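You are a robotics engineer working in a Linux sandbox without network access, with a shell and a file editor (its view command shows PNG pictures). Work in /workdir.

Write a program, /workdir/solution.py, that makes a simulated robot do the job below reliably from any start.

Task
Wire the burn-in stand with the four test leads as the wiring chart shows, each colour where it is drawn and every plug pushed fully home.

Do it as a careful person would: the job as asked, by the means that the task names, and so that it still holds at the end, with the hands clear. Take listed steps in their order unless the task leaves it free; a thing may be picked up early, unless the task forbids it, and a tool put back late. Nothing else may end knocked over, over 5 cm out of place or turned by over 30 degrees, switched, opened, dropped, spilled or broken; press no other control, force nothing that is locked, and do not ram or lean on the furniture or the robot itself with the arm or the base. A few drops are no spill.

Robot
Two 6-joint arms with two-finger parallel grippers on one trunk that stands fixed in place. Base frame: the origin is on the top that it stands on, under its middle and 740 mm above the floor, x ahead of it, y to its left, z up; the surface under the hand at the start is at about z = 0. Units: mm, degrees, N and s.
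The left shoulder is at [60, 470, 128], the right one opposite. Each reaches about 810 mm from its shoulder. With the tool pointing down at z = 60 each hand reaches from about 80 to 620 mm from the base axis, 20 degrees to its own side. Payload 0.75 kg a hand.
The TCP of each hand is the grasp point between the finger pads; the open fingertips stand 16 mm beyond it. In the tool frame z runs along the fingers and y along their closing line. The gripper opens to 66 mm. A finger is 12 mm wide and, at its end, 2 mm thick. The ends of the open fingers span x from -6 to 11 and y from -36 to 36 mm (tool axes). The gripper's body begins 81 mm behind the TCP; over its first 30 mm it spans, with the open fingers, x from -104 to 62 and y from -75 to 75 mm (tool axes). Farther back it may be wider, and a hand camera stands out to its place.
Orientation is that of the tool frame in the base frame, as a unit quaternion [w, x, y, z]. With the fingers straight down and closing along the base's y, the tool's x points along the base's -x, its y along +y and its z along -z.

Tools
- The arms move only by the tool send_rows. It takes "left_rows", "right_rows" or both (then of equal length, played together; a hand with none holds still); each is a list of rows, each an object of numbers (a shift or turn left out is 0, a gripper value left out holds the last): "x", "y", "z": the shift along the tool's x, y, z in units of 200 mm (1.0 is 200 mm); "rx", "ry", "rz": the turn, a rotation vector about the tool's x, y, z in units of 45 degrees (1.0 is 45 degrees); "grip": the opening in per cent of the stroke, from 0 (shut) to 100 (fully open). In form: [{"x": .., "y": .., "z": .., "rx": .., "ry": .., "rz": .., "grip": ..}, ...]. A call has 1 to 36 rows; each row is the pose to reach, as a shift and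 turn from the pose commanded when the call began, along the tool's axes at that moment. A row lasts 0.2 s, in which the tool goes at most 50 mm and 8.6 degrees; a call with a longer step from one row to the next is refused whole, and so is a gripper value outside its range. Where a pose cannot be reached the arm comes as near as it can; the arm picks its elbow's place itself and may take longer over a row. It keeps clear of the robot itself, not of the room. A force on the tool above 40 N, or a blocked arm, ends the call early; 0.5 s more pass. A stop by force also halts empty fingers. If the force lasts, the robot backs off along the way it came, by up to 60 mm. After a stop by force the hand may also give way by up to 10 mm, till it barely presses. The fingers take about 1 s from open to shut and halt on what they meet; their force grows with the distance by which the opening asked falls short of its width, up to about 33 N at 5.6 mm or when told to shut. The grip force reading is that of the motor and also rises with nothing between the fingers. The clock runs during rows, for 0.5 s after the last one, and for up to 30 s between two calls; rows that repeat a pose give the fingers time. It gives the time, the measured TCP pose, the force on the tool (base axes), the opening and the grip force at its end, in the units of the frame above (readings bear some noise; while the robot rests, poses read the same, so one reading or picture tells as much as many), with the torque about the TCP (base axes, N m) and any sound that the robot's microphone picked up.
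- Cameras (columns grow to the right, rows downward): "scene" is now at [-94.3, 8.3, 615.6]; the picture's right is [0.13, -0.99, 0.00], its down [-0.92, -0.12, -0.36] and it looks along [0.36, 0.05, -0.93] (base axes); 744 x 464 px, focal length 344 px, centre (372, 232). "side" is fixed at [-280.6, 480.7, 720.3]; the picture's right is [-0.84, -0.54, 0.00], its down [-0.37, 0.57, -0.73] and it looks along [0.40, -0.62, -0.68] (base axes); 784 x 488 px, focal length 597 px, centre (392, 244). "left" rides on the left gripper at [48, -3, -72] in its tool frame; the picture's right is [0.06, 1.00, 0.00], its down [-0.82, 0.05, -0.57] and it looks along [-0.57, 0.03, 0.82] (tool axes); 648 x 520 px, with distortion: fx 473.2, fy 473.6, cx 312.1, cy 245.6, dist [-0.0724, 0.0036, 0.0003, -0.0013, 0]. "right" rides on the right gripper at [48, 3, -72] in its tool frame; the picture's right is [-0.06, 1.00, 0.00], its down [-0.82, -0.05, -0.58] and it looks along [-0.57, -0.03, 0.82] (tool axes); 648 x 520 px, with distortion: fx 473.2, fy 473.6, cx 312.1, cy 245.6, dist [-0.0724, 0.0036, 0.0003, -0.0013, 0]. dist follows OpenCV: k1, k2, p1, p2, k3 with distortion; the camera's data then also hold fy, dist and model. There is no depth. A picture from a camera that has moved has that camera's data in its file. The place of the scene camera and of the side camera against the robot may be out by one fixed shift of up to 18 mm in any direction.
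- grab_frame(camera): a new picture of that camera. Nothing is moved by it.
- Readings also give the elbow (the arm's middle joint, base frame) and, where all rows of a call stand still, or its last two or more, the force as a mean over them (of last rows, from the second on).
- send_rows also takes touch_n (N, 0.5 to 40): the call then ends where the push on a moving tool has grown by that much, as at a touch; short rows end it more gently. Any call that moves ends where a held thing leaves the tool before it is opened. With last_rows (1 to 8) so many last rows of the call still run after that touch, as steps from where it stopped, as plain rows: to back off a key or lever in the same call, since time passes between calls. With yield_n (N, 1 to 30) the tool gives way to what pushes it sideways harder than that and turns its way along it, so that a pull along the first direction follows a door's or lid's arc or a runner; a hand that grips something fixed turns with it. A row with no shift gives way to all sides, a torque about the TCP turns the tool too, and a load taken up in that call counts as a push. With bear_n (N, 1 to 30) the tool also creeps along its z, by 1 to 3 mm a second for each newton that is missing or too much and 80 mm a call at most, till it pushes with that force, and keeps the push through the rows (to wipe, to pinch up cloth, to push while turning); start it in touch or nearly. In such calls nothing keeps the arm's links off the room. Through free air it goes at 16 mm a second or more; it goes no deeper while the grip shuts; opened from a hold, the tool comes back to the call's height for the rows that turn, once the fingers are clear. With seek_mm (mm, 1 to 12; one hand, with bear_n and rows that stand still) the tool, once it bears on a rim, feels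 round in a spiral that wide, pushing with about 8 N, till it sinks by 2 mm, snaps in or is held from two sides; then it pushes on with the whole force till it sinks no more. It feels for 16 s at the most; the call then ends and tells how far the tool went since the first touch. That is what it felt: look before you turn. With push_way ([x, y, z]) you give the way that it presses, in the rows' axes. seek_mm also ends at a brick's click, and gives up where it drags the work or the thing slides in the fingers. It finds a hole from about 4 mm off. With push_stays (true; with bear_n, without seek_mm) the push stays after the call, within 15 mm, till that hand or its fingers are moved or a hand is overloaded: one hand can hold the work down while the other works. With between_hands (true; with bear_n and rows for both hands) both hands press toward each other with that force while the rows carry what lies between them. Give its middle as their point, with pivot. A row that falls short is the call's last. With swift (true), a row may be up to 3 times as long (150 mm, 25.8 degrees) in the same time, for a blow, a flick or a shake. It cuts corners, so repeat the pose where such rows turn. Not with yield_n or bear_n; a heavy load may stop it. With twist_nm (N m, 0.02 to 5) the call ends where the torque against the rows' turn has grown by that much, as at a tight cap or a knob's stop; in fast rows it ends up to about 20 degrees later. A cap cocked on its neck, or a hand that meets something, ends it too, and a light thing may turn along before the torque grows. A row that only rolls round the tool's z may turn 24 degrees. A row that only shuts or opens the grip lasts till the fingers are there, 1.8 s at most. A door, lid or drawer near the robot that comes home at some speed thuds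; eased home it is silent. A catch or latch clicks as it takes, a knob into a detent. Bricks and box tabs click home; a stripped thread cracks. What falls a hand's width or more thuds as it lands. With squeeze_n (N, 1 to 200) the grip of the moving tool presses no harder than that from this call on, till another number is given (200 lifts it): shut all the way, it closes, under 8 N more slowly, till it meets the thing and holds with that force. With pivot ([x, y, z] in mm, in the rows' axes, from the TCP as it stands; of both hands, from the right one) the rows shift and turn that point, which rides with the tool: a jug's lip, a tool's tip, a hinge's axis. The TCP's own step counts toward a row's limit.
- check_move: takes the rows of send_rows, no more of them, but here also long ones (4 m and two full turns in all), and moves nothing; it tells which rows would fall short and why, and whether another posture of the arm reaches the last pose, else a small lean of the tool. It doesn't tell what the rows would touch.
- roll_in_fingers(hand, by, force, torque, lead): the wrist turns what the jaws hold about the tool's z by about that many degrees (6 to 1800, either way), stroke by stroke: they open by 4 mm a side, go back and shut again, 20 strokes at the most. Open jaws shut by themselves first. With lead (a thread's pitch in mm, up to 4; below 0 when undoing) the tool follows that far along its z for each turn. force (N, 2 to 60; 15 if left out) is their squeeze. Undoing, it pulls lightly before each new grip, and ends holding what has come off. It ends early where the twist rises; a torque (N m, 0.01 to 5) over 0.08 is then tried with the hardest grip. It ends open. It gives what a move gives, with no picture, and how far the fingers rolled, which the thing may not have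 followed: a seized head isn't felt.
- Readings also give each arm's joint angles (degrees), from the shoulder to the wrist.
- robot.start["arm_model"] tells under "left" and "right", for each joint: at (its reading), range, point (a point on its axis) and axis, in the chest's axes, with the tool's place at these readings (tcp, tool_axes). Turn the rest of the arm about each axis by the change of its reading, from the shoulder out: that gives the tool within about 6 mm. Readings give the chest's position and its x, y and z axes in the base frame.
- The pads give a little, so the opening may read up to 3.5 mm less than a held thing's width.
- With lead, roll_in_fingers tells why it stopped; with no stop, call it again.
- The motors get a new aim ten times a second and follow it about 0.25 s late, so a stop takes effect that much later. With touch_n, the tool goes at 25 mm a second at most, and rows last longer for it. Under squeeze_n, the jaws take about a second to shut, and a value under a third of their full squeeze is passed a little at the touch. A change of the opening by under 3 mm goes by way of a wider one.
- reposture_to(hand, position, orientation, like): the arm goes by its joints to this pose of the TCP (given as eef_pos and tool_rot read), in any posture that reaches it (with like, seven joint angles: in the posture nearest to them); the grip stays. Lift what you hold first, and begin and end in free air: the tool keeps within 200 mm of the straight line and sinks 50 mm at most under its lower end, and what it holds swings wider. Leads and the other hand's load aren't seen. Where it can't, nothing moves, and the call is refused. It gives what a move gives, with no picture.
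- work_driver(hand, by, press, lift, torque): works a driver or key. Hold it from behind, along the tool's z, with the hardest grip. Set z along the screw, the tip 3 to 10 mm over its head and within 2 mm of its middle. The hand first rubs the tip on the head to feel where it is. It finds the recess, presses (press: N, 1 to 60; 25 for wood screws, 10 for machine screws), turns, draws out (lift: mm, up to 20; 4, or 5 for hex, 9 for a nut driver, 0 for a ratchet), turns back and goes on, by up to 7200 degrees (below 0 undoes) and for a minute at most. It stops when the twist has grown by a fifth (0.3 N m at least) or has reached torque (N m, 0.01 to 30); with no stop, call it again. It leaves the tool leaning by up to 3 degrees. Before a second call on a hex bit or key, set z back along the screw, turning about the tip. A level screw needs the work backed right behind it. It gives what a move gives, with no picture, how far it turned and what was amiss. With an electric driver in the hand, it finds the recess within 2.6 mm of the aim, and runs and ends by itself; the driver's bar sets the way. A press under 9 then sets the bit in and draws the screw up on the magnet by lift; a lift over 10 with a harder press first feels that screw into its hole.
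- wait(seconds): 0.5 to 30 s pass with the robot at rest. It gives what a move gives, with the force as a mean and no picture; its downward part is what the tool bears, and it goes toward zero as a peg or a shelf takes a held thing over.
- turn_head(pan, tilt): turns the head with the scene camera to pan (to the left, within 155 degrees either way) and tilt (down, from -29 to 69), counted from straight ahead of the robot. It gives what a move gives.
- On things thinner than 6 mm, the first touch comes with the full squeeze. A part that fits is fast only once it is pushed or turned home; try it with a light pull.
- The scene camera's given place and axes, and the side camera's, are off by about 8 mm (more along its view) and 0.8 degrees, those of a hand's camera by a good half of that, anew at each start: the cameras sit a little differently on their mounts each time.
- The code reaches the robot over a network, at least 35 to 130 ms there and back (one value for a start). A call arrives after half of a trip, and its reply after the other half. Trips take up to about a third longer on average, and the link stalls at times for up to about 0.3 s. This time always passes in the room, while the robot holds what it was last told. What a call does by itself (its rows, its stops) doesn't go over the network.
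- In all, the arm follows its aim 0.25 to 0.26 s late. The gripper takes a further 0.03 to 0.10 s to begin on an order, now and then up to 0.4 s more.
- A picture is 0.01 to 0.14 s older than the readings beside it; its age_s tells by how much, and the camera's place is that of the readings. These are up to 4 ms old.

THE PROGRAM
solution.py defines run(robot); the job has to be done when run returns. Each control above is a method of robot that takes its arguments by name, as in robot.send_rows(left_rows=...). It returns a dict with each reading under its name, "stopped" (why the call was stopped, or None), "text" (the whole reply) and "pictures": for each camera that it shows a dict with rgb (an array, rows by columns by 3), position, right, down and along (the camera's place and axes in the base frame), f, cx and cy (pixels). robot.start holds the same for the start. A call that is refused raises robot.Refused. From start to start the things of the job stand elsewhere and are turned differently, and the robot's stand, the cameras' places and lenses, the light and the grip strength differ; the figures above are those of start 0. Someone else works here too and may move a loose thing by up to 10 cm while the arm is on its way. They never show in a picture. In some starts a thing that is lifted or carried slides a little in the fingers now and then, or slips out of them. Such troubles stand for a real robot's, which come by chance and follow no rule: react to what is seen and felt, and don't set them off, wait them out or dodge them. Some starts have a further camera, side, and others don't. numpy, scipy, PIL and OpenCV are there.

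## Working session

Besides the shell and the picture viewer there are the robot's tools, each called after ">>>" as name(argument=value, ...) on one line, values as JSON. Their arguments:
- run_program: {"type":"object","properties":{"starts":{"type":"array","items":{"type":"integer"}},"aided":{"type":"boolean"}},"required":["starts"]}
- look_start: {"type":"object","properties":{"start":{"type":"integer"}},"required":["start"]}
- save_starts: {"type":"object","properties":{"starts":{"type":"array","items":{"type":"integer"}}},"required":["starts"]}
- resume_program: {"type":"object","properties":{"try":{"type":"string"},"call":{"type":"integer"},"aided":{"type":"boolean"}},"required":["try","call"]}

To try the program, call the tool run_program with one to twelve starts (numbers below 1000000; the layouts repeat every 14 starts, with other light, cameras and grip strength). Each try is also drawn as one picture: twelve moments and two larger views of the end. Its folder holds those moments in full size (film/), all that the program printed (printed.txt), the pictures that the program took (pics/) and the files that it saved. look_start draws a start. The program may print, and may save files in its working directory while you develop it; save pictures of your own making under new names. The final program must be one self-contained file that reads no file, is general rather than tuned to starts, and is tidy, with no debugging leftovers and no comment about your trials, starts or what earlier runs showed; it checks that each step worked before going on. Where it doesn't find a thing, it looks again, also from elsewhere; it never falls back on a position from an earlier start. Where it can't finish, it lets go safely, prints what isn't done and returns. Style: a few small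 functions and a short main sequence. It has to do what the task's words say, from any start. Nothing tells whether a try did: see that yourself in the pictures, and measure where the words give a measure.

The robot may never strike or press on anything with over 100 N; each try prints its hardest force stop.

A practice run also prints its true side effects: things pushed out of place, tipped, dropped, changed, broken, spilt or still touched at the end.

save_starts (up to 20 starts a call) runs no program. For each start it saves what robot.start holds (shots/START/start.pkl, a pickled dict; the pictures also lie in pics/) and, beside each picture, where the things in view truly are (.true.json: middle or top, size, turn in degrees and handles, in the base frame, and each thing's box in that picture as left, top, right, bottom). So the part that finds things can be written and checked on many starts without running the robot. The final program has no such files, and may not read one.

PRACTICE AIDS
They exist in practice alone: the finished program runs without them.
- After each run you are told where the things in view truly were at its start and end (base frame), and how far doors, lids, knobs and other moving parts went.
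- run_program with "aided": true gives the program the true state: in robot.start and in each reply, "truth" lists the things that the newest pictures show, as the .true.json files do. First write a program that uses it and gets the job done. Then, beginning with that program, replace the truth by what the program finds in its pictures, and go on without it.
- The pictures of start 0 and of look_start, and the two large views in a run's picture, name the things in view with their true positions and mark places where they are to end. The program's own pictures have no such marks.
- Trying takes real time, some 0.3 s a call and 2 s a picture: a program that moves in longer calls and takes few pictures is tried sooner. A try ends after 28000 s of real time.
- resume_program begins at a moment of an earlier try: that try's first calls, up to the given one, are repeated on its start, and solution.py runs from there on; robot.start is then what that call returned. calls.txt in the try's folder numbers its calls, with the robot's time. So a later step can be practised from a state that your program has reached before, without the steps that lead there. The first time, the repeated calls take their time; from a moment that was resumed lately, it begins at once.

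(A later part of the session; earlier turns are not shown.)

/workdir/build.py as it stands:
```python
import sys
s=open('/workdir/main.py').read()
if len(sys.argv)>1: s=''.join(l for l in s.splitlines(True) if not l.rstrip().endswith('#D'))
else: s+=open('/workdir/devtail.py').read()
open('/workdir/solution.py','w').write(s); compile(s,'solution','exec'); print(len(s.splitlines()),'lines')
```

```bash
cd /workdir && python3 build.py && wc -l main.py solution.py && sed -n 1,420p main.py
```

```text
1086 lines
  1048 main.py
  1086 solution.py
  2134 total
"""Wires the burn-in stand as its chart shows, guided by the two hand cameras.

The arms' readings are only roughly true, so each grasp and each insertion is steered by what one
camera sees of the fingers, the plug and the socket together. Units: mm, degrees, N.
"""
from functools import cache

import cv2
import numpy as np
from scipy.ndimage import map_coordinates
from scipy.spatial.transform import Rotation

X, Y, Z = np.eye(3)
COLOURS = ("red", "yellow", "blue", "black")
# A plug's frame is at the middle of its body, with x toward the pin.
BODY_HALF, BODY_SIDE, BODY_ROUND, BOOT, PIN = 14.9, 6.4, 2.4, 10.0, 18.0
TIP = (BODY_HALF + PIN) * X
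CABLE = 440
# A socket's frame is at the middle of its coloured disc, with x into the hole.
DISC = {"red": 10.2, "yellow": 10.2, "blue": 10.2, "black": 10.45}
# Outline of the finger on the tool's +y side, with y counted from its pad.
FINGER = np.array([[16.4, 19, -30], [6.8, 0, 16], [-2.9, -0.3, 16], [-20.6, 3.8, -40]])
SHOULDER = np.array([60, 470, 128])
BOX_TOP = 115
TILT = 21  # the fingers point this far forward, which keeps the gripper off the boxes
# Where along a lead the fingers may take it, at what tilt, and how much speaks against that. The last are on its cable.
HOLDS = ((-2, TILT, 0), (-2, 28, 7), (-7, 15, 8), (-7, 26, 12), (-7, 8, 25), (0, -20, 60), (-55, TILT, 100), (-75, TILT, 110))
# The same as (slide, tilt, yaw, roll), the best first.
GRIPS = [grip for _, grip in sorted((cost + 0.5 * abs(yaw) + {0: 0, 15: 15, 25: 150}[abs(roll)], (slide, tilt, yaw, roll))
                                    for slide, tilt, cost in HOLDS for yaw in (0, 25, -25) for roll in (0, 15, -15, 25, -25)
                                    if slide > -BODY_HALF or not roll)]
# Where along a lead the fingers may come down before they slide to their grip, and how much speaks against that.
LANDINGS = {0: 0.0, 12: 0.02, 24: 0.03, -12: 0.02, -25: 0.03, -40: 0.04, -55: 0.05, -70: 0.06}
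CRUISE, CARRY = 135, 85  # heights for moving about, empty and with a plug
BURIED = 2.2  # how much cover makes it worth moving a loose plug out of the way
AJAR = 40  # per cent of the opening that clears a plug but not its neighbours


# ---------------------------------------------------------------- geometry

def turn(degrees):
    return Rotation.from_rotvec(np.array(degrees, float), degrees=True).as_matrix()


def turn_of(matrix):
    return Rotation.from_matrix(matrix).as_rotvec(degrees=True)


def unit(v):
    return v / np.linalg.norm(v, axis=-1, keepdims=True)


def length(v):
    return float(np.linalg.norm(v))


def pointing(tilt, heading=0.0, roll=0.0):
    """Tool axes with the fingers down, tilted forward toward a heading and rolled about it."""
    return turn(heading * Z) @ turn(roll * X) @ turn(-tilt * Y) @ np.diag([-1.0, 1, -1])


class Pose:
    """A place and axes. A fitted one also tells what share of its outline was seen and lay on edges."""

    def __init__(self, place=(0, 0, 0), axes=np.eye(3), seen=0.0, agree=0.0):
        self.place, self.axes, self.seen, self.agree = np.array(place, float), axes, seen, agree

    def __matmul__(self, inner):
        return Pose(self.at(inner.place), self.axes @ inner.axes, inner.seen, inner.agree)

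    def at(self, points):
        return self.place + np.asarray(points, float) @ self.axes.T

    def of(self, points):
        return (np.asarray(points, float) - self.place) @ self.axes

    def inverse(self):
        return Pose(self.of(np.zeros(3)), self.axes.T)

    def shifted(self, shift):
        return Pose(self.place + shift, self.axes)

    def heading(self):
        return np.degrees(np.arctan2(self.axes[1, 0], self.axes[0, 0]))


# ---------------------------------------------------------------- pictures

def sample(image, pixels):
    return map_coordinates(image, [pixels[..., 1], pixels[..., 0]], order=1, mode="nearest")


def closed(image, size):
    return cv2.morphologyEx(image, cv2.MORPH_CLOSE, np.ones((size, size), np.uint8))


class View:
    """A white-balanced picture, its camera, and which parts of it the hand hides."""

    def __init__(self, picture):
        rgb = cv2.GaussianBlur(np.asarray(picture["rgb"], np.float32), (0, 0), 0.8)
        grey = rgb.mean(2)
        self.rgb = rgb / np.median(rgb[grey >= np.percentile(grey, 82)], axis=0)
        r, g, b = np.moveaxis(self.rgb, -1, 0)
        self.shade = {"red": r - np.maximum(g, b), "yellow": np.minimum(r, g) - b,
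                      "blue": b - np.maximum(r, g), "black": -self.rgb.max(2)}
        self.lens = np.array([[picture["f"], 0, picture["cx"]], [0, picture["fy"], picture["cy"]], [0, 0, 1.0]])
        self.dist = np.array(picture["dist"], float)
        self.camera = Pose(picture["position"], turn(turn_of(np.c_[picture["right"], picture["down"], picture["along"]])))
        self.hidden = np.zeros(grey.shape, np.uint8)

    def project(self, points):
        p = self.camera.of(points)
        x, y = np.moveaxis(p[..., :2] / np.maximum(p[..., 2:], 1), -1, 0)
        r2 = np.minimum(x * x + y * y, 2)
        k1, k2, p1, p2, k3 = self.dist
        k = 1 + r2 * (k1 + r2 * (k2 + r2 * k3))
        u = x * k + 2 * p1 * x * y + p2 * (r2 + 2 * x * x)
        v = y * k + 2 * p2 * x * y + p1 * (r2 + 2 * y * y)
        return np.stack([u, v], -1) * np.diag(self.lens)[:2] + self.lens[:2, 2]

    def ray(self, pixels):
        flat = cv2.undistortPoints(np.array(pixels, float).reshape(-1, 1, 2), self.lens, self.dist)[:, 0]
        return unit(np.c_[flat, np.ones(len(flat))] @ self.camera.axes.T).reshape(np.shape(pixels)[:-1] + (3,))

    def sees(self, pixels):
        height, width = self.hidden.shape
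        u, v = np.moveaxis(np.round(pixels).astype(int), -1, 0)
        inside = (u > 1) & (u < width - 2) & (v > 1) & (v < height - 2)
        return inside & (self.hidden[np.clip(v, 0, height - 1), np.clip(u, 0, width - 1)] == 0)

    def hide(self, points, margin):
        hull = cv2.convexHull(np.round(self.project(points)).astype(np.int32))
        cv2.fillConvexPoly(self.hidden, hull, 1)
        cv2.polylines(self.hidden, [hull], True, 1, 2 * margin)

    def mask(self, colour, darker=0.45):
        top = -self.shade["black"]
        if colour == "black":
            around = closed(np.where(self.hidden, np.float32(0.6), top), 91)
            found = (top < darker * around) & (top - self.rgb.min(2) < 0.17)
        else:
            found = self.shade[colour] > 0.22 * top + 0.04
        return (found & (self.hidden == 0)).astype(np.uint8)


def edge_offsets(image, pixels, normals, reach):
    """How far along each normal an image falls off most steeply, and whether that is an edge."""
    steps = np.arange(-reach - 1.5, reach + 1.6, 0.5)
    values = sample(image, pixels[:, None] + normals[:, None] * steps[:, None])
    fall, steps = values[:, :-4] - values[:, 4:], steps[2:-2]
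    best = np.argmax((fall * np.exp(-0.5 * (steps / reach) ** 2))[:, 1:-1], axis=1) + 1
    a, b, c = (fall[np.arange(len(best)), best + k] for k in (-1, 0, 1))
    return steps[best] + 0.5 * np.clip((a - c) / np.minimum(2 * (a + c - 2 * b), -1e-9), -1, 1), b > 0.025


def fit_outline(view, outline, guess, slack, reaches):
    """Moves a guessed pose till its outline lies on the picture's edges.

    slack: how far it may shift along and turn about each of its axes; reaches: search widths in pixels.
    """
    pose, stiff = guess, np.asarray(slack, float) ** -2
    for reach in reaches:
        points, outs, colour = outline(view.camera.place, pose)
        seen = view.sees(view.project(points))
        if seen.sum() < 10:
            return Pose(guess.place, guess.axes)
        points, outs = points[seen], outs[seen]
        pixels = view.project(points)
        normals = unit(view.project(points + 0.1 * outs) - pixels)
        offsets, sharp = edge_offsets(view.shade[colour], pixels, normals, reach)
        moves = list(guess.axes.T) + [np.radians(np.cross(a, points - pose.place)) for a in guess.axes.T]
        slope = np.stack([((view.project(points + 0.01 * m) - pixels) * normals).sum(1) * 100 for m in moves], 1)
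        away = np.r_[guess.of(pose.place), turn_of(guess.axes.T @ pose.axes)]
        step = np.zeros(6)
        for width in (reach, reach / 2, reach / 3, reach / 3):
            weights = sharp / (1 + ((offsets - slope @ step) / width) ** 2) ** 2
            step = np.linalg.solve(slope.T @ (slope * weights[:, None]) + np.diag(stiff),
                                   slope.T @ (weights * offsets) - stiff * away)
        agree = sharp & (np.abs(offsets - slope @ step) < 1)
        pose = Pose(pose.place + guess.axes @ step[:3], turn(guess.axes @ step[3:]) @ pose.axes, seen.mean(), agree.mean())
    DRAW(view, outline, pose)  #D
    return pose


def best_fit(view, outline, guesses, slack):
    fits = [fit_outline(view, outline, guess, slack, reaches) for guess in guesses for reaches in ((12, 8, 5, 3, 2, 2), (4, 3, 2, 2))]
    return max(fits, key=lambda fit: fit.agree)


def edge_points(eye, starts, ends, inside, count):
    """Points along straight edges, each with the direction that leads out of the outline there."""
    outs = unit(np.cross(ends - starts, starts - eye))
    outs *= np.sign(((starts - inside) * outs).sum(1, keepdims=True))
    return np.linspace(starts, ends, count, axis=1).reshape(-1, 3), np.repeat(outs, count, axis=0)


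def finger_corners(opening, side):
    return (FINGER + opening / 2 * Y) * (1, side, 1)


def open_fingers_outline(eye, pose):
    parts = []
    for side in (1, -1):
        corners = pose.at(finger_corners(66, side))
        starts, spans = corners[[1, 1, 2]], corners[[0, 2, 3]] - corners[[1, 1, 2]]
        parts.append(edge_points(eye, starts + 0.1 * spans, starts + [[.35], [.9], [.45]] * spans, corners.mean(0), 12))
    points, outs = (np.concatenate(part) for part in zip(*parts))
    return points, outs, "black"


def disc_outline(colour):
    angles = np.linspace(0, 2 * np.pi, 64, endpoint=False)
    spokes = np.c_[0 * angles, np.cos(angles), np.sin(angles)]

    def outline(eye, pose):
        points = pose.at(DISC[colour] * spokes)
        outs = unit(np.cross(np.cross(X, spokes) @ pose.axes.T, points - eye))
        return points, outs, colour
    return outline


def body_corners(less=0.0):
    signs = np.array([[x, y, z] for x in (-1, 1) for y in (-1, 1) for z in (-1, 1)])
    return signs * (np.array([BODY_HALF, BODY_SIDE, BODY_SIDE]) - less)


def plug_outline(colour):
    """The outline of the body and its boot. The pin is left out, since it mirrors what is around it."""
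    def outline(eye, pose):
        axis, sight = pose.axes[:, 0], unit(pose.place - eye)
        side = unit(np.cross(axis, sight))
        corners = pose.at(body_corners(BODY_ROUND))
        flat = (corners - eye) @ np.c_[side, np.cross(side, sight)] / ((corners - eye) @ sight)[:, None]
        ring = cv2.convexHull(flat.astype(np.float32), returnPoints=False)[:, 0]
        points, outs = edge_points(eye, corners[ring], corners[np.roll(ring, -1)], pose.place, 14)
        bends = unit(np.linspace(np.roll(outs[::14], 1, axis=0), outs[::14], 6, axis=1)[:, 1:-1].reshape(-1, 3))
        outs = np.r_[outs, bends]
        points = np.r_[points, np.repeat(corners[ring], 4, axis=0)] + BODY_ROUND * outs
        free = (outs @ axis > -0.2) | (np.abs((points - pose.place) @ side) > 4.6)
        share, sides = np.tile(np.linspace(0.35, 0.9, 6), 2)[:, None], np.repeat([side, -side], 6, axis=0)
        boot = pose.place - axis * (BODY_HALF + BOOT * share) + sides * (4.1 - 1.2 * share)
        points = np.r_[points[free], boot]
        return points, np.r_[outs[free], sides], colour
    return outline


# ---------------------------------------------------------------- finding things

def find_discs(view, colour):
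    """The socket discs of one colour that a view shows whole."""
    found = []
    for contour in cv2.findContours(view.mask(colour, 0.72), cv2.RETR_EXTERNAL, cv2.CHAIN_APPROX_NONE)[0]:
        area = cv2.contourArea(contour)
        if not 250 < area < 8000:
            continue
        centre, sizes, _ = cv2.fitEllipse(contour)
        if abs(area / (np.pi / 4 * sizes[0] * sizes[1]) - 1) > 0.1 or max(sizes) > 2.5 * min(sizes):
            continue
        ray = view.ray(centre)
        distance = DISC[colour] * view.lens[0, 0] * np.sqrt(np.pi * abs(ray[0]) / area / (ray @ view.camera.axes[:, 2]) ** 3)
        disc = fit_outline(view, disc_outline(colour), Pose(view.camera.place + ray * distance), (30, 30, 30, .1, 8, 8), (5, 3, 2))
        if disc.agree > 0.8 and disc.seen > 0.7:
            found.append(disc)
    return found


def cover(view, mask, places, axes):
    """How well plugs at these places, with their cables, cover a mask and leave its surroundings bare."""
    inside = np.array([[x, 0, 0] for x in (-44, -40, -36, -22, -18, -12, -6, 0, 6, 12)] + [[x, y, 0] for x in (-11, 11) for y in (-4, 4)])
    beside = np.array([[x, y, 0] for x in (-12, -4, 4, 12) for y in (-11, 11)] + [[x, y, 0] for x in (-21, 21) for y in (-6, 6)] + [[40, 0, 0], [44, 0, 0]])
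    on, off = (sample(mask, view.project(places[..., None, :] + points @ axes.T)).mean(-1) for points in (inside, beside))
    return on - off


def thick_patches(view, mask):
    """The table's points under each patch of a mask that is about as thick as a plug or two."""
    rows, columns = np.indices(mask.shape)
    sink = -np.stack([columns, rows, np.ones_like(rows)], -1) @ (view.camera.axes @ np.linalg.inv(view.lens))[2]
    height = view.camera.place[2] - BODY_SIDE
    scale = height / np.maximum(sink, 1e-3) / view.lens[0, 0]
    thick = (cv2.distanceTransform(mask, cv2.DIST_L2, 5) * scale > 4.6) & (sink > 0.3)
    count, labels = cv2.connectedComponents(thick.astype(np.uint8))
    for patch in (labels == k for k in range(1, count)):
        if 10 < (scale[patch] ** 2).sum() < 900:
            rays = view.ray(np.argwhere(patch)[::patch.sum() // 60 + 1, ::-1])
            yield view.camera.place - rays * height / rays[:, 2:]


def colour_maps(view, colour):
    """Masks of a colour, bridged where other leads cross it, each with a soft map that leaves hidden parts open."""
    others = np.max([view.mask(c) for c in COLOURS if c != colour], axis=0)
    for darker in (0.45, 0.57, 0.7) if colour == "black" else (1,):
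        mask = view.mask(colour, darker)
        mask = closed(mask | others & closed(mask, 15), 5)
        yield mask, cv2.GaussianBlur(np.maximum(mask, np.float32(0.5) * (others | view.hidden)), (0, 0), 2)


def fit_plug(view, colour, soft, places, headings, least):
    """The best first guess at a plug among places and headings, and the fit from it or its reverse if that is good."""
    turns = [turn(angle * Z) for angle in headings]
    scores = np.array([cover(view, soft, places, axes) for axes in turns])
    order = np.argsort(-scores.max(1))
    ways = [order[0]] + [k for k in order if turns[k][:, 0] @ turns[order[0]][:, 0] < 0.7][:1]
    guesses = [Pose(places[scores[k].argmax()], turns[k]) for k in ways]
    fits = [best_fit(view, plug_outline(colour), [guess], (12, 12, 12, 4, 4, 30)) for guess in guesses]
    merits = [fit.agree * fit.seen + cover(view, soft, fit.place, fit.axes) for fit in fits]
    plug = fits[np.argmax(merits)]
    plug.merit = max(merits)  #D
    return guesses[0], [plug] if plug.agree * plug.seen > 0.5 and max(merits) > least else []


def find_plugs(view, colour):
    """The plugs of one colour that lie on the table."""
    found = []
    for mask, soft in colour_maps(view, colour):
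        for places in thick_patches(view, mask):
            while len(places) > 3:
                guess, fits = fit_plug(view, colour, soft, places, range(0, 360, 6), 1.5 if colour == "black" else 1.1)
                found += fits
                places = places[np.any(np.abs(guess.of(places)) > (24, 8, 99), axis=1)]
    return merged(found, 11)


def refind_plug(view, colour, plug, within):
    """A plug as seen from near by, where it is expected within some distance."""
    steps = np.arange(-within, within + 1, 2)
    places = plug.place + np.array([(x, y, 0) for x in steps for y in steps])
    fits = [fit for _, soft in colour_maps(view, colour)
            for fit in fit_plug(view, colour, soft, places, plug.heading() + np.arange(-15, 16, 5), 1)[1]]
    return on_table(max(fits, key=lambda fit: fit.agree * fit.seen), view.camera.place, 5) if fits else None


def on_table(plug, eye, within=0):
    """A plug's pose levelled and moved along the line of sight onto the table, since its distance is seen poorly."""
    ray, height = plug.place - eye, np.clip(plug.place[2], BODY_SIDE - within, BODY_SIDE + within)
    return Pose(eye + ray * (height - eye[2]) / ray[2], turn(plug.heading() * Z))


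def clutter(view, colour, plug):
    """For each landing, what share of the ground under and between the fingers is covered by other leads."""
    view.hide(plug.at(body_corners()), 3)
    masks = {c: view.mask(c).astype(np.float32) for c in COLOURS}
    every, others = np.max(list(masks.values()), axis=0), np.max([masks[c] for c in COLOURS if c != colour], axis=0)
    under = np.array([(x, side * y, -4) for x in range(-9, 10, 2) for y in (10, 12, 14, 16, 18) for side in (1, -1)])
    between = np.array([(x, y, -4) for x in range(-9, 10, 2) for y in range(-8, 9, 2)])
    return {landing: sum(sample(mask, view.project(plug.at(ground + landing * X))).mean()
                         for mask, ground in ((every, under), (others, between))) for landing in LANDINGS}


def chart_marks(view):
    """The chart's coloured sockets from left to right, each as (its colour, the colour of the lead drawn to it)."""
    masks = {colour: view.mask(colour, 0.6).astype(np.float32) for colour in COLOURS}
    drawn = closed(np.max(list(masks.values()), axis=0), 3)
    depth = cv2.distanceTransform(drawn.astype(np.uint8), cv2.DIST_L2, 5)
    count, labels, stats, centres = cv2.connectedComponentsWithStats((depth > 5.5).astype(np.uint8))
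    fan = np.radians(np.arange(-35, 36, 5))
    down = -np.c_[np.sin(fan), np.cos(fan)]  # the hand cameras' pictures are upside down
    marks = []
    for k in range(1, count):
        radius, centre = depth[labels == k].max(), centres[k]
        if 6.3 < radius < 16 and max(stats[k, 2:4]) < 2.6 * (radius - 4) and view.ray(centre)[2] > -0.6:
            disc = {c: sample(mask, centre - 0.65 * radius * down).mean() for c, mask in masks.items()}
            line = {c: sample(mask, centre + radius * np.multiply.outer((1.6, 2, 2.4, 2.8), down)).mean(0).max() for c, mask in masks.items()}
            if max(line.values()) > 0.8 and sample(drawn, centre - 1.4 * radius * down).mean() < 0.3:
                marks.append((-centre[0], max(disc, key=disc.get), max(line, key=line.get)))
    return [mark[1:] for mark in sorted(marks)]


def nearest(poses, place, within):
    close = [pose for pose in poses if length(pose.place - place) < within]
    return min(close, key=lambda pose: length(pose.place - place), default=None)


def merged(poses, within):
    """One pose, the best seen, for each group that lies close together."""
    kept = []
    for pose in sorted(poses, key=lambda pose: -pose.agree * pose.seen):
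        if not nearest(kept, pose.place, within):
            kept.append(pose)
    return kept


# ---------------------------------------------------------------- a hand

class Trouble(Exception):
    """A step has not worked."""


class Hand:
    def __init__(self, robot, name):
        self.robot, self.name, self.side = robot, name, 1 if name == "left" else -1
        self.read(robot.start)
        self.mount = self.true_mount = self.tool.inverse() @ View(robot.start["pictures"][name]).camera
        self.held = None  # the held plug's pose in the tool's frame
        self.heard = ""

    def read(self, reply):
        w, x, y, z = reply[self.name + "_tool_rot"]
        self.tool = Pose(reply[self.name + "_eef_pos"], Rotation.from_quat([x, y, z, w]).as_matrix())
        self.opening, self.force = reply[self.name + "_gripper_width"], np.array(reply[self.name + "_contact_force"])
        self.wrist, self.stopped = self.side * reply[self.name + "_joint angles"][6], reply.get("stopped")

    def outward(self, pose):
        """The level direction from the shoulder to a pose."""
        return unit((pose.place - SHOULDER * (1, self.side, 1)) * (1, 1, 0))

    def turn_to(self, goal):
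        """The turn to a goal about the tool's axes, the long way round where the wrist has no room for the short one."""
        by = turn_of(self.tool.axes.T @ goal.axes)
        swing = np.degrees(np.arcsin(np.cross(self.outward(self.tool), self.outward(goal))[2]))
        return by * (1 - 360 / length(by)) if abs(by[2]) > 70 and abs(self.wrist - by[2] - swing) > 180 else by

    def row(self, goal, share=1.0):
        values = np.r_[self.tool.of(goal.place) / 200, self.turn_to(goal) / 45] * share
        return dict(zip(("x", "y", "z", "rx", "ry", "rz"), values.tolist()))

    def send(self, rows, **options):
        reply = self.robot.send_rows(**{self.name + "_rows": rows}, **options)
        self.read(reply)
```

```bash
cd /workdir && sed -n 420,760p main.py
```

```text
        self.read(reply)
        self.heard += "".join(line for line in reply["text"].splitlines() if line.startswith("heard"))

    def move(self, goal, step=35.0, **options):
        """Shifts the command by what the tool lacks to its goal, which also takes out sag and friction."""
        count = int(np.clip(np.ceil(max(length(goal.place - self.tool.place) / step, length(self.turn_to(goal)) / 7)), 1, 35))
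        self.send([self.row(goal, k / count) for k in [*range(1, count + 1), count]], **options)

    def settle(self, goal, within):
        for _ in range(4):
            self.move(goal)
            if length(self.tool.place - goal.place) < within:
                break

    def run_up(self, goal, back):
        """Comes to a goal from farther back, so that friction holds every joint on the same side as it goes on."""
        self.send([self.row(goal.shifted(share * back)) for share in (1, 1, 0.5, 0.2, 0, 0)])

    def travel(self, goal, height=CRUISE):
        """Goes up, over and down to a goal."""
        if self.tool.place[2] < height - 25:
            self.move(Pose([*self.tool.place[:2], height], self.tool.axes))
        self.move(Pose([*goal.place[:2], max(height, goal.place[2])], goal.axes))
        self.move(goal)

    def reaches(self, goal):
        """Whether the tool gets to a pose, with some room to spare."""
        rows = [self.row(goal.shifted(spare)) for spare in (70 * Z, 6 * X, 6 * Y, -6 * X, -6 * Y)]
        return "fall short" not in self.robot.check_move(**{self.name + "_rows": rows})["text"]

    def grip(self, percent):
        self.send([{"grip": percent}] * 2)

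    def seek(self, way):
        self.send([{}] * 10, bear_n=10, seek_mm=5, push_way=(self.tool.axes.T @ way).tolist())

    def park(self):
        """Goes out of the other hand's way, by the joints if the wrist has wound up."""
        goal = Pose([280, 450 * self.side, 300], pointing(0))
        self.travel(goal)
        if length(turn_of(self.tool.axes @ goal.axes.T)) > 20:
            self.read(self.robot.reposture_to(hand=self.name, position=goal.place.tolist(), orientation=[0, 0, 1, 0],
                                              like=[0, 0, 0, 80, 0, 100, 0]))

    def look(self):
        view = View(self.robot.grab_frame(camera=self.name)["pictures"][self.name])
        self.tool = view.camera @ self.mount.inverse()
        view.camera = self.tool @ self.true_mount
        for side in (1, -1):
            corners = finger_corners(self.opening + 1, side)
            root = [corners[1] + 1.45 * (corners[0] - corners[1]), corners[2] + 1.6 * (corners[3] - corners[2]), (-20, 60 * side, -60)]
            view.hide(self.tool.at(np.r_[corners, root]), 4)
        SEEN(view, self)  #D
        return view

    def look_from(self, goal):
        self.travel(goal)
        return self.look()


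# ---------------------------------------------------------------- the survey

class Socket:
    def __init__(self, colour, lead, pose):
        self.colour, self.lead, self.pose = colour, lead, pose
        self.filled_by, self.home, self.failures = None, False, 0


def calibrate(hand):
    """Finds where the camera truly sits from the open fingers, which alone stay dark in all views."""
    hand.grip(100)
    for x in (160, 200, 130):
        views = [hand.look_from(Pose([x, y * hand.side, 170], pointing(-20))) for y in (290, 210, 130, 50)]
        view = views[0]
        view.shade["black"] = np.min([v.shade["black"] for v in views], axis=0)
        view.camera, view.hidden = hand.mount, 0 * view.hidden
        fingers = fit_outline(view, open_fingers_outline, Pose(), (5, 5, 5, .3, .3, .3), (45, 25, 10, 5, 3, 2, 2))
        LOG("calibrate", hand.name, fingers.place, fingers.agree)  #D
        if fingers.agree > 0.6:
            hand.true_mount = fingers.inverse() @ hand.mount
            return hand.park()
    raise Trouble(f"the {hand.name} camera does not make out its fingers")


def read_chart(hand, x, z, tilt):
    for heading in (0, -9, 9, -18, 18, -27, 27):
        marks = chart_marks(hand.look_from(Pose([x, 0, z], pointing(tilt, heading))))
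        LOG("chart", "".join(a[:3] + "/" + b[:3] + " " for a, b in marks))  #D
        if sorted(lead for _, lead in marks) == sorted(2 * list(COLOURS)):
            return marks
    return []


def see_row(hands, x, z):
    """The stand's coloured sockets from left to right, each as (its colour, its pose)."""
    discs = []
    for hand in hands:
        for y in (0, 120, 240):
            view = hand.look_from(Pose([x, y * hand.side, z], pointing(22)))
            discs += [(c, disc) for c in COLOURS for disc in find_discs(view, c) if 12 < disc.place[2] < 65]
        hand.park()
    front = np.median([disc.place[0] for _, disc in discs]) if discs else 0
    row = [(c, disc) for c in COLOURS for disc in merged([d for k, d in discs if k == c and abs(d.place[0] - front) < 35], 40)]
    LOG("row", [d.place for c, d in sorted(row, key=lambda item: -item[1].place[1])])  #D
    return sorted(row, key=lambda item: -item[1].place[1])


def find_sockets(hands):
    """The sockets to be wired, once the chart's row of colours and the stand's agree."""
    for chart_pose, row_pose in (((160, 300, 15), (200, 190)), ((160, 340, 8), (180, 220)), ((185, 280, 14), (215, 165))):
        for order in (hands, hands[::-1]):
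            marks, row = read_chart(order[0], *chart_pose), see_row(order, *row_pose)
            if marks and [colour for colour, _ in row] == [colour for colour, _ in marks]:
                return [Socket(colour, lead, disc) for (colour, lead), (_, disc) in zip(marks, row)]
    raise Trouble("the chart and the stand's sockets cannot be made out")


def cable(start, end):
    """Where a lead's cable is likely to lie, from one of its ends to a little past its middle."""
    t = np.linspace(0, 1, 41)[:, None]
    for reach in range(60, 400, 15):
        a, b, c, d = (pose.at(-back * X)[:2] for pose, back in ((start, 30), (start, reach), (end, reach), (end, 30)))
        curve = (1 - t) ** 3 * a + 3 * (1 - t) ** 2 * t * b + 3 * (1 - t) * t ** 2 * c + t ** 3 * d
        if np.linalg.norm(np.diff(curve, axis=0), axis=1).sum() > CABLE:
            break
    return curve[:25]


def crowding(plug, points):
    """How near some points on the table come to the part of a lead where the fingers take its plug."""
    spots = plug.at(np.outer((-45, -30, -15, 0, 15), X))[:, None, :2]
    return np.exp(-(np.linalg.norm(spots - points, axis=2).min(1) / 28) ** 2) @ (0.3, 0.5, 1, 1, 0.5)


class Bench:
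    """The sockets, and where the loose plugs of each colour were last seen."""

    def __init__(self, sockets):
        self.sockets, self.plugs = sockets, {colour: [] for colour in COLOURS}
        self.front = np.median([socket.pose.place[0] for socket in sockets]) - 5
        self.tried = []  # the colour, place and landing of every grip so far

    def empty(self, colour=None):
        return [s for s in self.sockets if not s.filled_by and colour in (None, s.lead)]

    def twin(self, socket):
        return next(s for s in self.sockets if s.lead == socket.lead and s is not socket)

    def tries(self, colour, plug):
        return [landing for c, place, landing in self.tried if c == colour and length(place - plug.place) < 35]

    def pairs(self):
        """A loose plug for each empty socket that has one, so that no lead crosses itself."""
        pairs = {}
        for colour, known in self.plugs.items():
            sockets = self.empty(colour)
            plugs = sorted(known, key=lambda plug: plug.place[0] + 100 * len(self.tries(colour, plug)))[:len(sockets)]
            if len(plugs) == 1:
                sockets.sort(key=lambda socket: abs(socket.pose.place[1] - plugs[0].place[1]))
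            pairs.update(zip(sockets, sorted(plugs, key=lambda plug: -plug.place[1])))
        return pairs

    def look_down(self, hand, x, y, z=210):
        """Notes the loose plugs below a place. Returns the view and those plugs."""
        view, seen = hand.look_from(Pose([x, y, z], pointing(-25))), {}
        for colour in {socket.lead for socket in self.empty()}:
            filled = [s.pose for s in self.sockets if s.filled_by and s.lead == colour]
            seen[colour] = [on_table(plug, view.camera.place) for plug in find_plugs(view, colour)
                            if abs(plug.place[1] - y) < 125 and plug.place[0] < self.front + 5
                            and not (plug.place[2] > 9 and nearest(filled, plug.at(TIP), 50))]
            unseen = [plug for plug in self.plugs[colour] if not nearest(seen[colour], plug.place, 40)]
            if len(seen[colour] + unseen) > len(self.empty(colour)):
                unseen = [plug for plug in unseen if abs(plug.place[1] - y) > 110]
            self.plugs[colour] = seen[colour] + unseen
        return view, seen

    def sweep(self, hand, again=0):
        """Searches one hand's half of the table anew, each further time from other places."""
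        for known in self.plugs.values():
            known[:] = [plug for plug in known if plug.place[1] * hand.side < 0]
        x, z, ys = ((150, 210, (20, 160, 300)), (215, 180, (0, 95, 190, 285, 380)), (120, 190, (50, 140, 230, 320)))[again % 3]
        for y in ys:
            self.look_down(hand, x, y * hand.side, z)
        LOG("plugs", {c[:3]: [np.r_[p.place[:2], p.heading()] for p in ps] for c, ps in self.plugs.items() if self.empty(c)})  #D

    def free_places(self, hand, socket):
        """Places for a socket's plug, the best first: away from the other leads, now and once wired, and near the socket."""
        ends = {s: s.pose for s in self.sockets if s.lead != socket.lead}
        lines = [cable(end, ends[self.twin(s)]) for s, end in ends.items()]
        lines += [plug.at(np.outer(range(-90, 31, 15), X))[:, :2] for plug in self.pairs().values()]
        places = [Pose([self.front - back, k * hand.side, BODY_SIDE]) for back in (75, 100, 125) for k in range(-20, 301, 10)]
        return sorted(places, key=lambda place: sum(crowding(place, line) for line in lines)
                      + abs(place.place[1] - socket.pose.place[1]) / 150)

    def clears(self, tool):
        """Whether a hand that is ajar keeps off the boxes and the plugs in them."""
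        body = [(x, y, -81) for x in np.linspace(-104, 62, 18) for y in range(-75, 76, 25)] + [(75, -25, -55), (75, 25, -55)]
        fingers = [(x, y * side, 16 - up) for up in range(0, 90, 8) for x in (-6 - 0.3 * up, 2, 11 + 0.15 * up)
                   for y in (13, 14 + 0.2 * up, 15 + 0.4 * up) for side in (1, -1)]
        x, y, z = tool.at(body + fingers).T
        plugs = [(x > self.front - 42) & (abs(y - s.pose.place[1]) < 12) & (z < 50) for s in self.sockets if s.filled_by]
        return not np.any(plugs + [(x > self.front) & (z < BOX_TOP)])


# ---------------------------------------------------------------- taking and leaving a plug

def grip_pose(plug, slide=-2, tilt=TILT, yaw=0, roll=0):
    """Where the tool holds a plug, its fingertips level with the plug's underside."""
    axes = pointing(tilt, yaw, roll)
    return plug @ Pose(slide * X + (0.22 * abs(roll) - 5) * Z - axes @ (2, 0, 16), axes)


def gets_to(hand, tool, bench):
    return bench.clears(tool) and hand.reaches(tool)


def landing_pose(plug, grip, landing):
    return grip_pose(plug, landing if landing and grip[0] > -BODY_HALF else grip[0], *grip[1:])


def find_grip(hand, plug, bench, landing=0):
    """The best way for this hand to hold a plug, if there is one. Only near the stand is it taken by its cable."""
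    plug = Pose([*plug.place[:2], BODY_SIDE], plug.axes)
    for grip in GRIPS if plug.place[1] * hand.side > -130 else ():
        if grip[0] > -BODY_HALF or plug.place[0] > bench.front - 80 and not landing:
            if gets_to(hand, grip_pose(plug, *grip), bench) and (not landing or gets_to(hand, landing_pose(plug, grip, landing), bench)):
                return grip


def overlook(hand, colour, plug, bench):
    """Looks at a plug from above. Returns its pose, the best landing, and whether a cable may lie on its pin."""
    bench.plugs[colour].remove(plug)
    x, y = max(plug.place[0] + 20, 140), plug.place[1]
    for viewpoint in ((x, y), (x - 45, y + 45, 180), (x - 45, y - 45, 180)):
        view, seen = bench.look_down(hand, *viewpoint)
        if found := nearest(seen[colour], plug.place, 50 if len(bench.empty(colour)) > 1 else 130):
            bench.plugs[colour].remove(found)
            tries, covered = bench.tries(colour, found), clutter(view, colour, found)
            landings = sorted(LANDINGS, key=lambda k: LANDINGS[k] + covered[k] + 0.1 * tries.count(k))
            landing = next(k for k in landings if not k or find_grip(hand, found, bench, k))
            LOG("clutter", np.r_[found.place[:2], found.heading()], list(covered.values()), landing)  #D
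            bench.tried.append((colour, found.place, landing))
            return found, landing, landing < 0 or not landing and covered[24] > 0.02
    raise Trouble("the plug is not where it was seen")


def hover(hand, plug, landing, bench, standoff):
    """Goes to stand off from the best grip on a plug, and returns that grip."""
    grip = find_grip(hand, plug, bench, landing) or find_grip(hand, plug, bench)
    LOG("grip", grip)  #D
    if not grip:
        raise Trouble("the hand cannot get at the plug")
    goal = grip_pose(plug, *grip)
    if length(hand.turn_to(goal)) > 20 or standoff[2] < -50:
        hand.travel(goal @ Pose((15, standoff[1], -68)), 100)
    if standoff[2] > -50:
        hand.settle(goal @ Pose(standoff), 4)
    return grip


def close_in(hand, colour, plug, landing, bench):
    """Comes down to just above a plug. Returns its pose as seen from there and a grip that suits it."""
    for aside in (0, 18, -18):
        hover(hand, plug, landing, bench, (15, aside, -68))
        if near := refind_plug(hand.look(), colour, plug, 32):
            LOG("plug far", near.place, near.heading())  #D
            hand.grip(AJAR)
            grip = hover(hand, near, landing, bench, (0, 0, -26))
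            nearer = refind_plug(hand.look(), colour, near, 10)
            LOG("plug near", nearer and (nearer.place, nearer.heading()))  #D
            return nearer or near, grip
    raise Trouble("the plug no longer lies where it was")


def lower_onto_table(hand, goal):
    """Goes down till the fingers touch. Friction can pass for a touch, so one well above the goal is tried again."""
    for force in (4, 6):
        hand.move(goal.shifted(-8 * Z), 5, touch_n=force)
        LOG("down", hand.tool.place - goal.place)  #D
        if hand.tool.place[2] < goal.place[2] + 3.5:
            break
    hand.move(hand.tool.shifted(3 * Z))


def get_astride(hand, plug, grip, landing, bench):
    """Sets the fingers down at a landing and slides them to their grip, which pushes other cables aside."""
    goal, start = grip_pose(plug, *grip), landing_pose(plug, grip, landing)
    start = start if bench.clears(start) else goal
    hand.settle(start.shifted(15 * Z), 2.5)
    lower_onto_table(hand, start)
    for step in (8, 35) if length(start.place - goal.place) > 3 else ():
        hand.move(Pose([*goal.place[:2], hand.tool.place[2]], goal.axes), step)
        LOG("slid", hand.tool.place - goal.place)  #D
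    if grip[3]:
        hand.grip(29)
        lower_onto_table(hand, goal.shifted(-2 * Z))


def shut_on(hand, colour, plug, grip):
    """Shuts the fingers on a plug, and anew if they have caught a cable too or sit badly on it."""
    wanted = grip_pose(Pose(), *grip[:2]).inverse()
    for _ in range(3):
        hand.grip(0)
        LOG("shut", hand.opening)  #D
        if hand.opening < 10.5:
            break
        shift = 4 * Z
        if hand.opening < (13.4 if grip[3] else 12.35):
            hand.held = Pose(hand.tool.of(plug.place) * (1, 0, 1), wanted.axes)
            see_held(hand, colour)
            plug, hand.held = hand.tool @ hand.held, None
            shift = plug.place - hand.tool.at(wanted.place)
            LOG("off", plug.axes.T @ shift)  #D
            if abs(shift @ plug.axes[:, 0]) < 6 and shift[2] > -5:
                hand.held = hand.tool.inverse() @ plug
                return
        hand.grip(AJAR)
        hand.move(hand.tool.shifted(shift), 5)
    raise Trouble("the fingers have not closed on this plug alone")


def drag_out(hand):
    """Draws a plug back from the stand by its cable, unless the fingers have caught a second one."""
    hand.grip(0)
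    LOG("drag", hand.opening)  #D
    if hand.opening < 4:
        hand.move(hand.tool.shifted(8 * Z - 60 * X), 5, touch_n=9)


def lift(hand, back):
    """Draws a held plug back and up, and lays it down again if a caught cable holds the hand back."""
    start = hand.tool
    for shift in (back + 10 * Z, 55 * Z):
        hand.move(hand.tool.shifted(shift), 5, touch_n=14)
        if hand.stopped:
            hand.move(start.shifted(2 * Z), 10)
            hand.held = None
            raise Trouble("another cable is caught in the fingers")


def pick_up(hand, colour, plug, bench):
```

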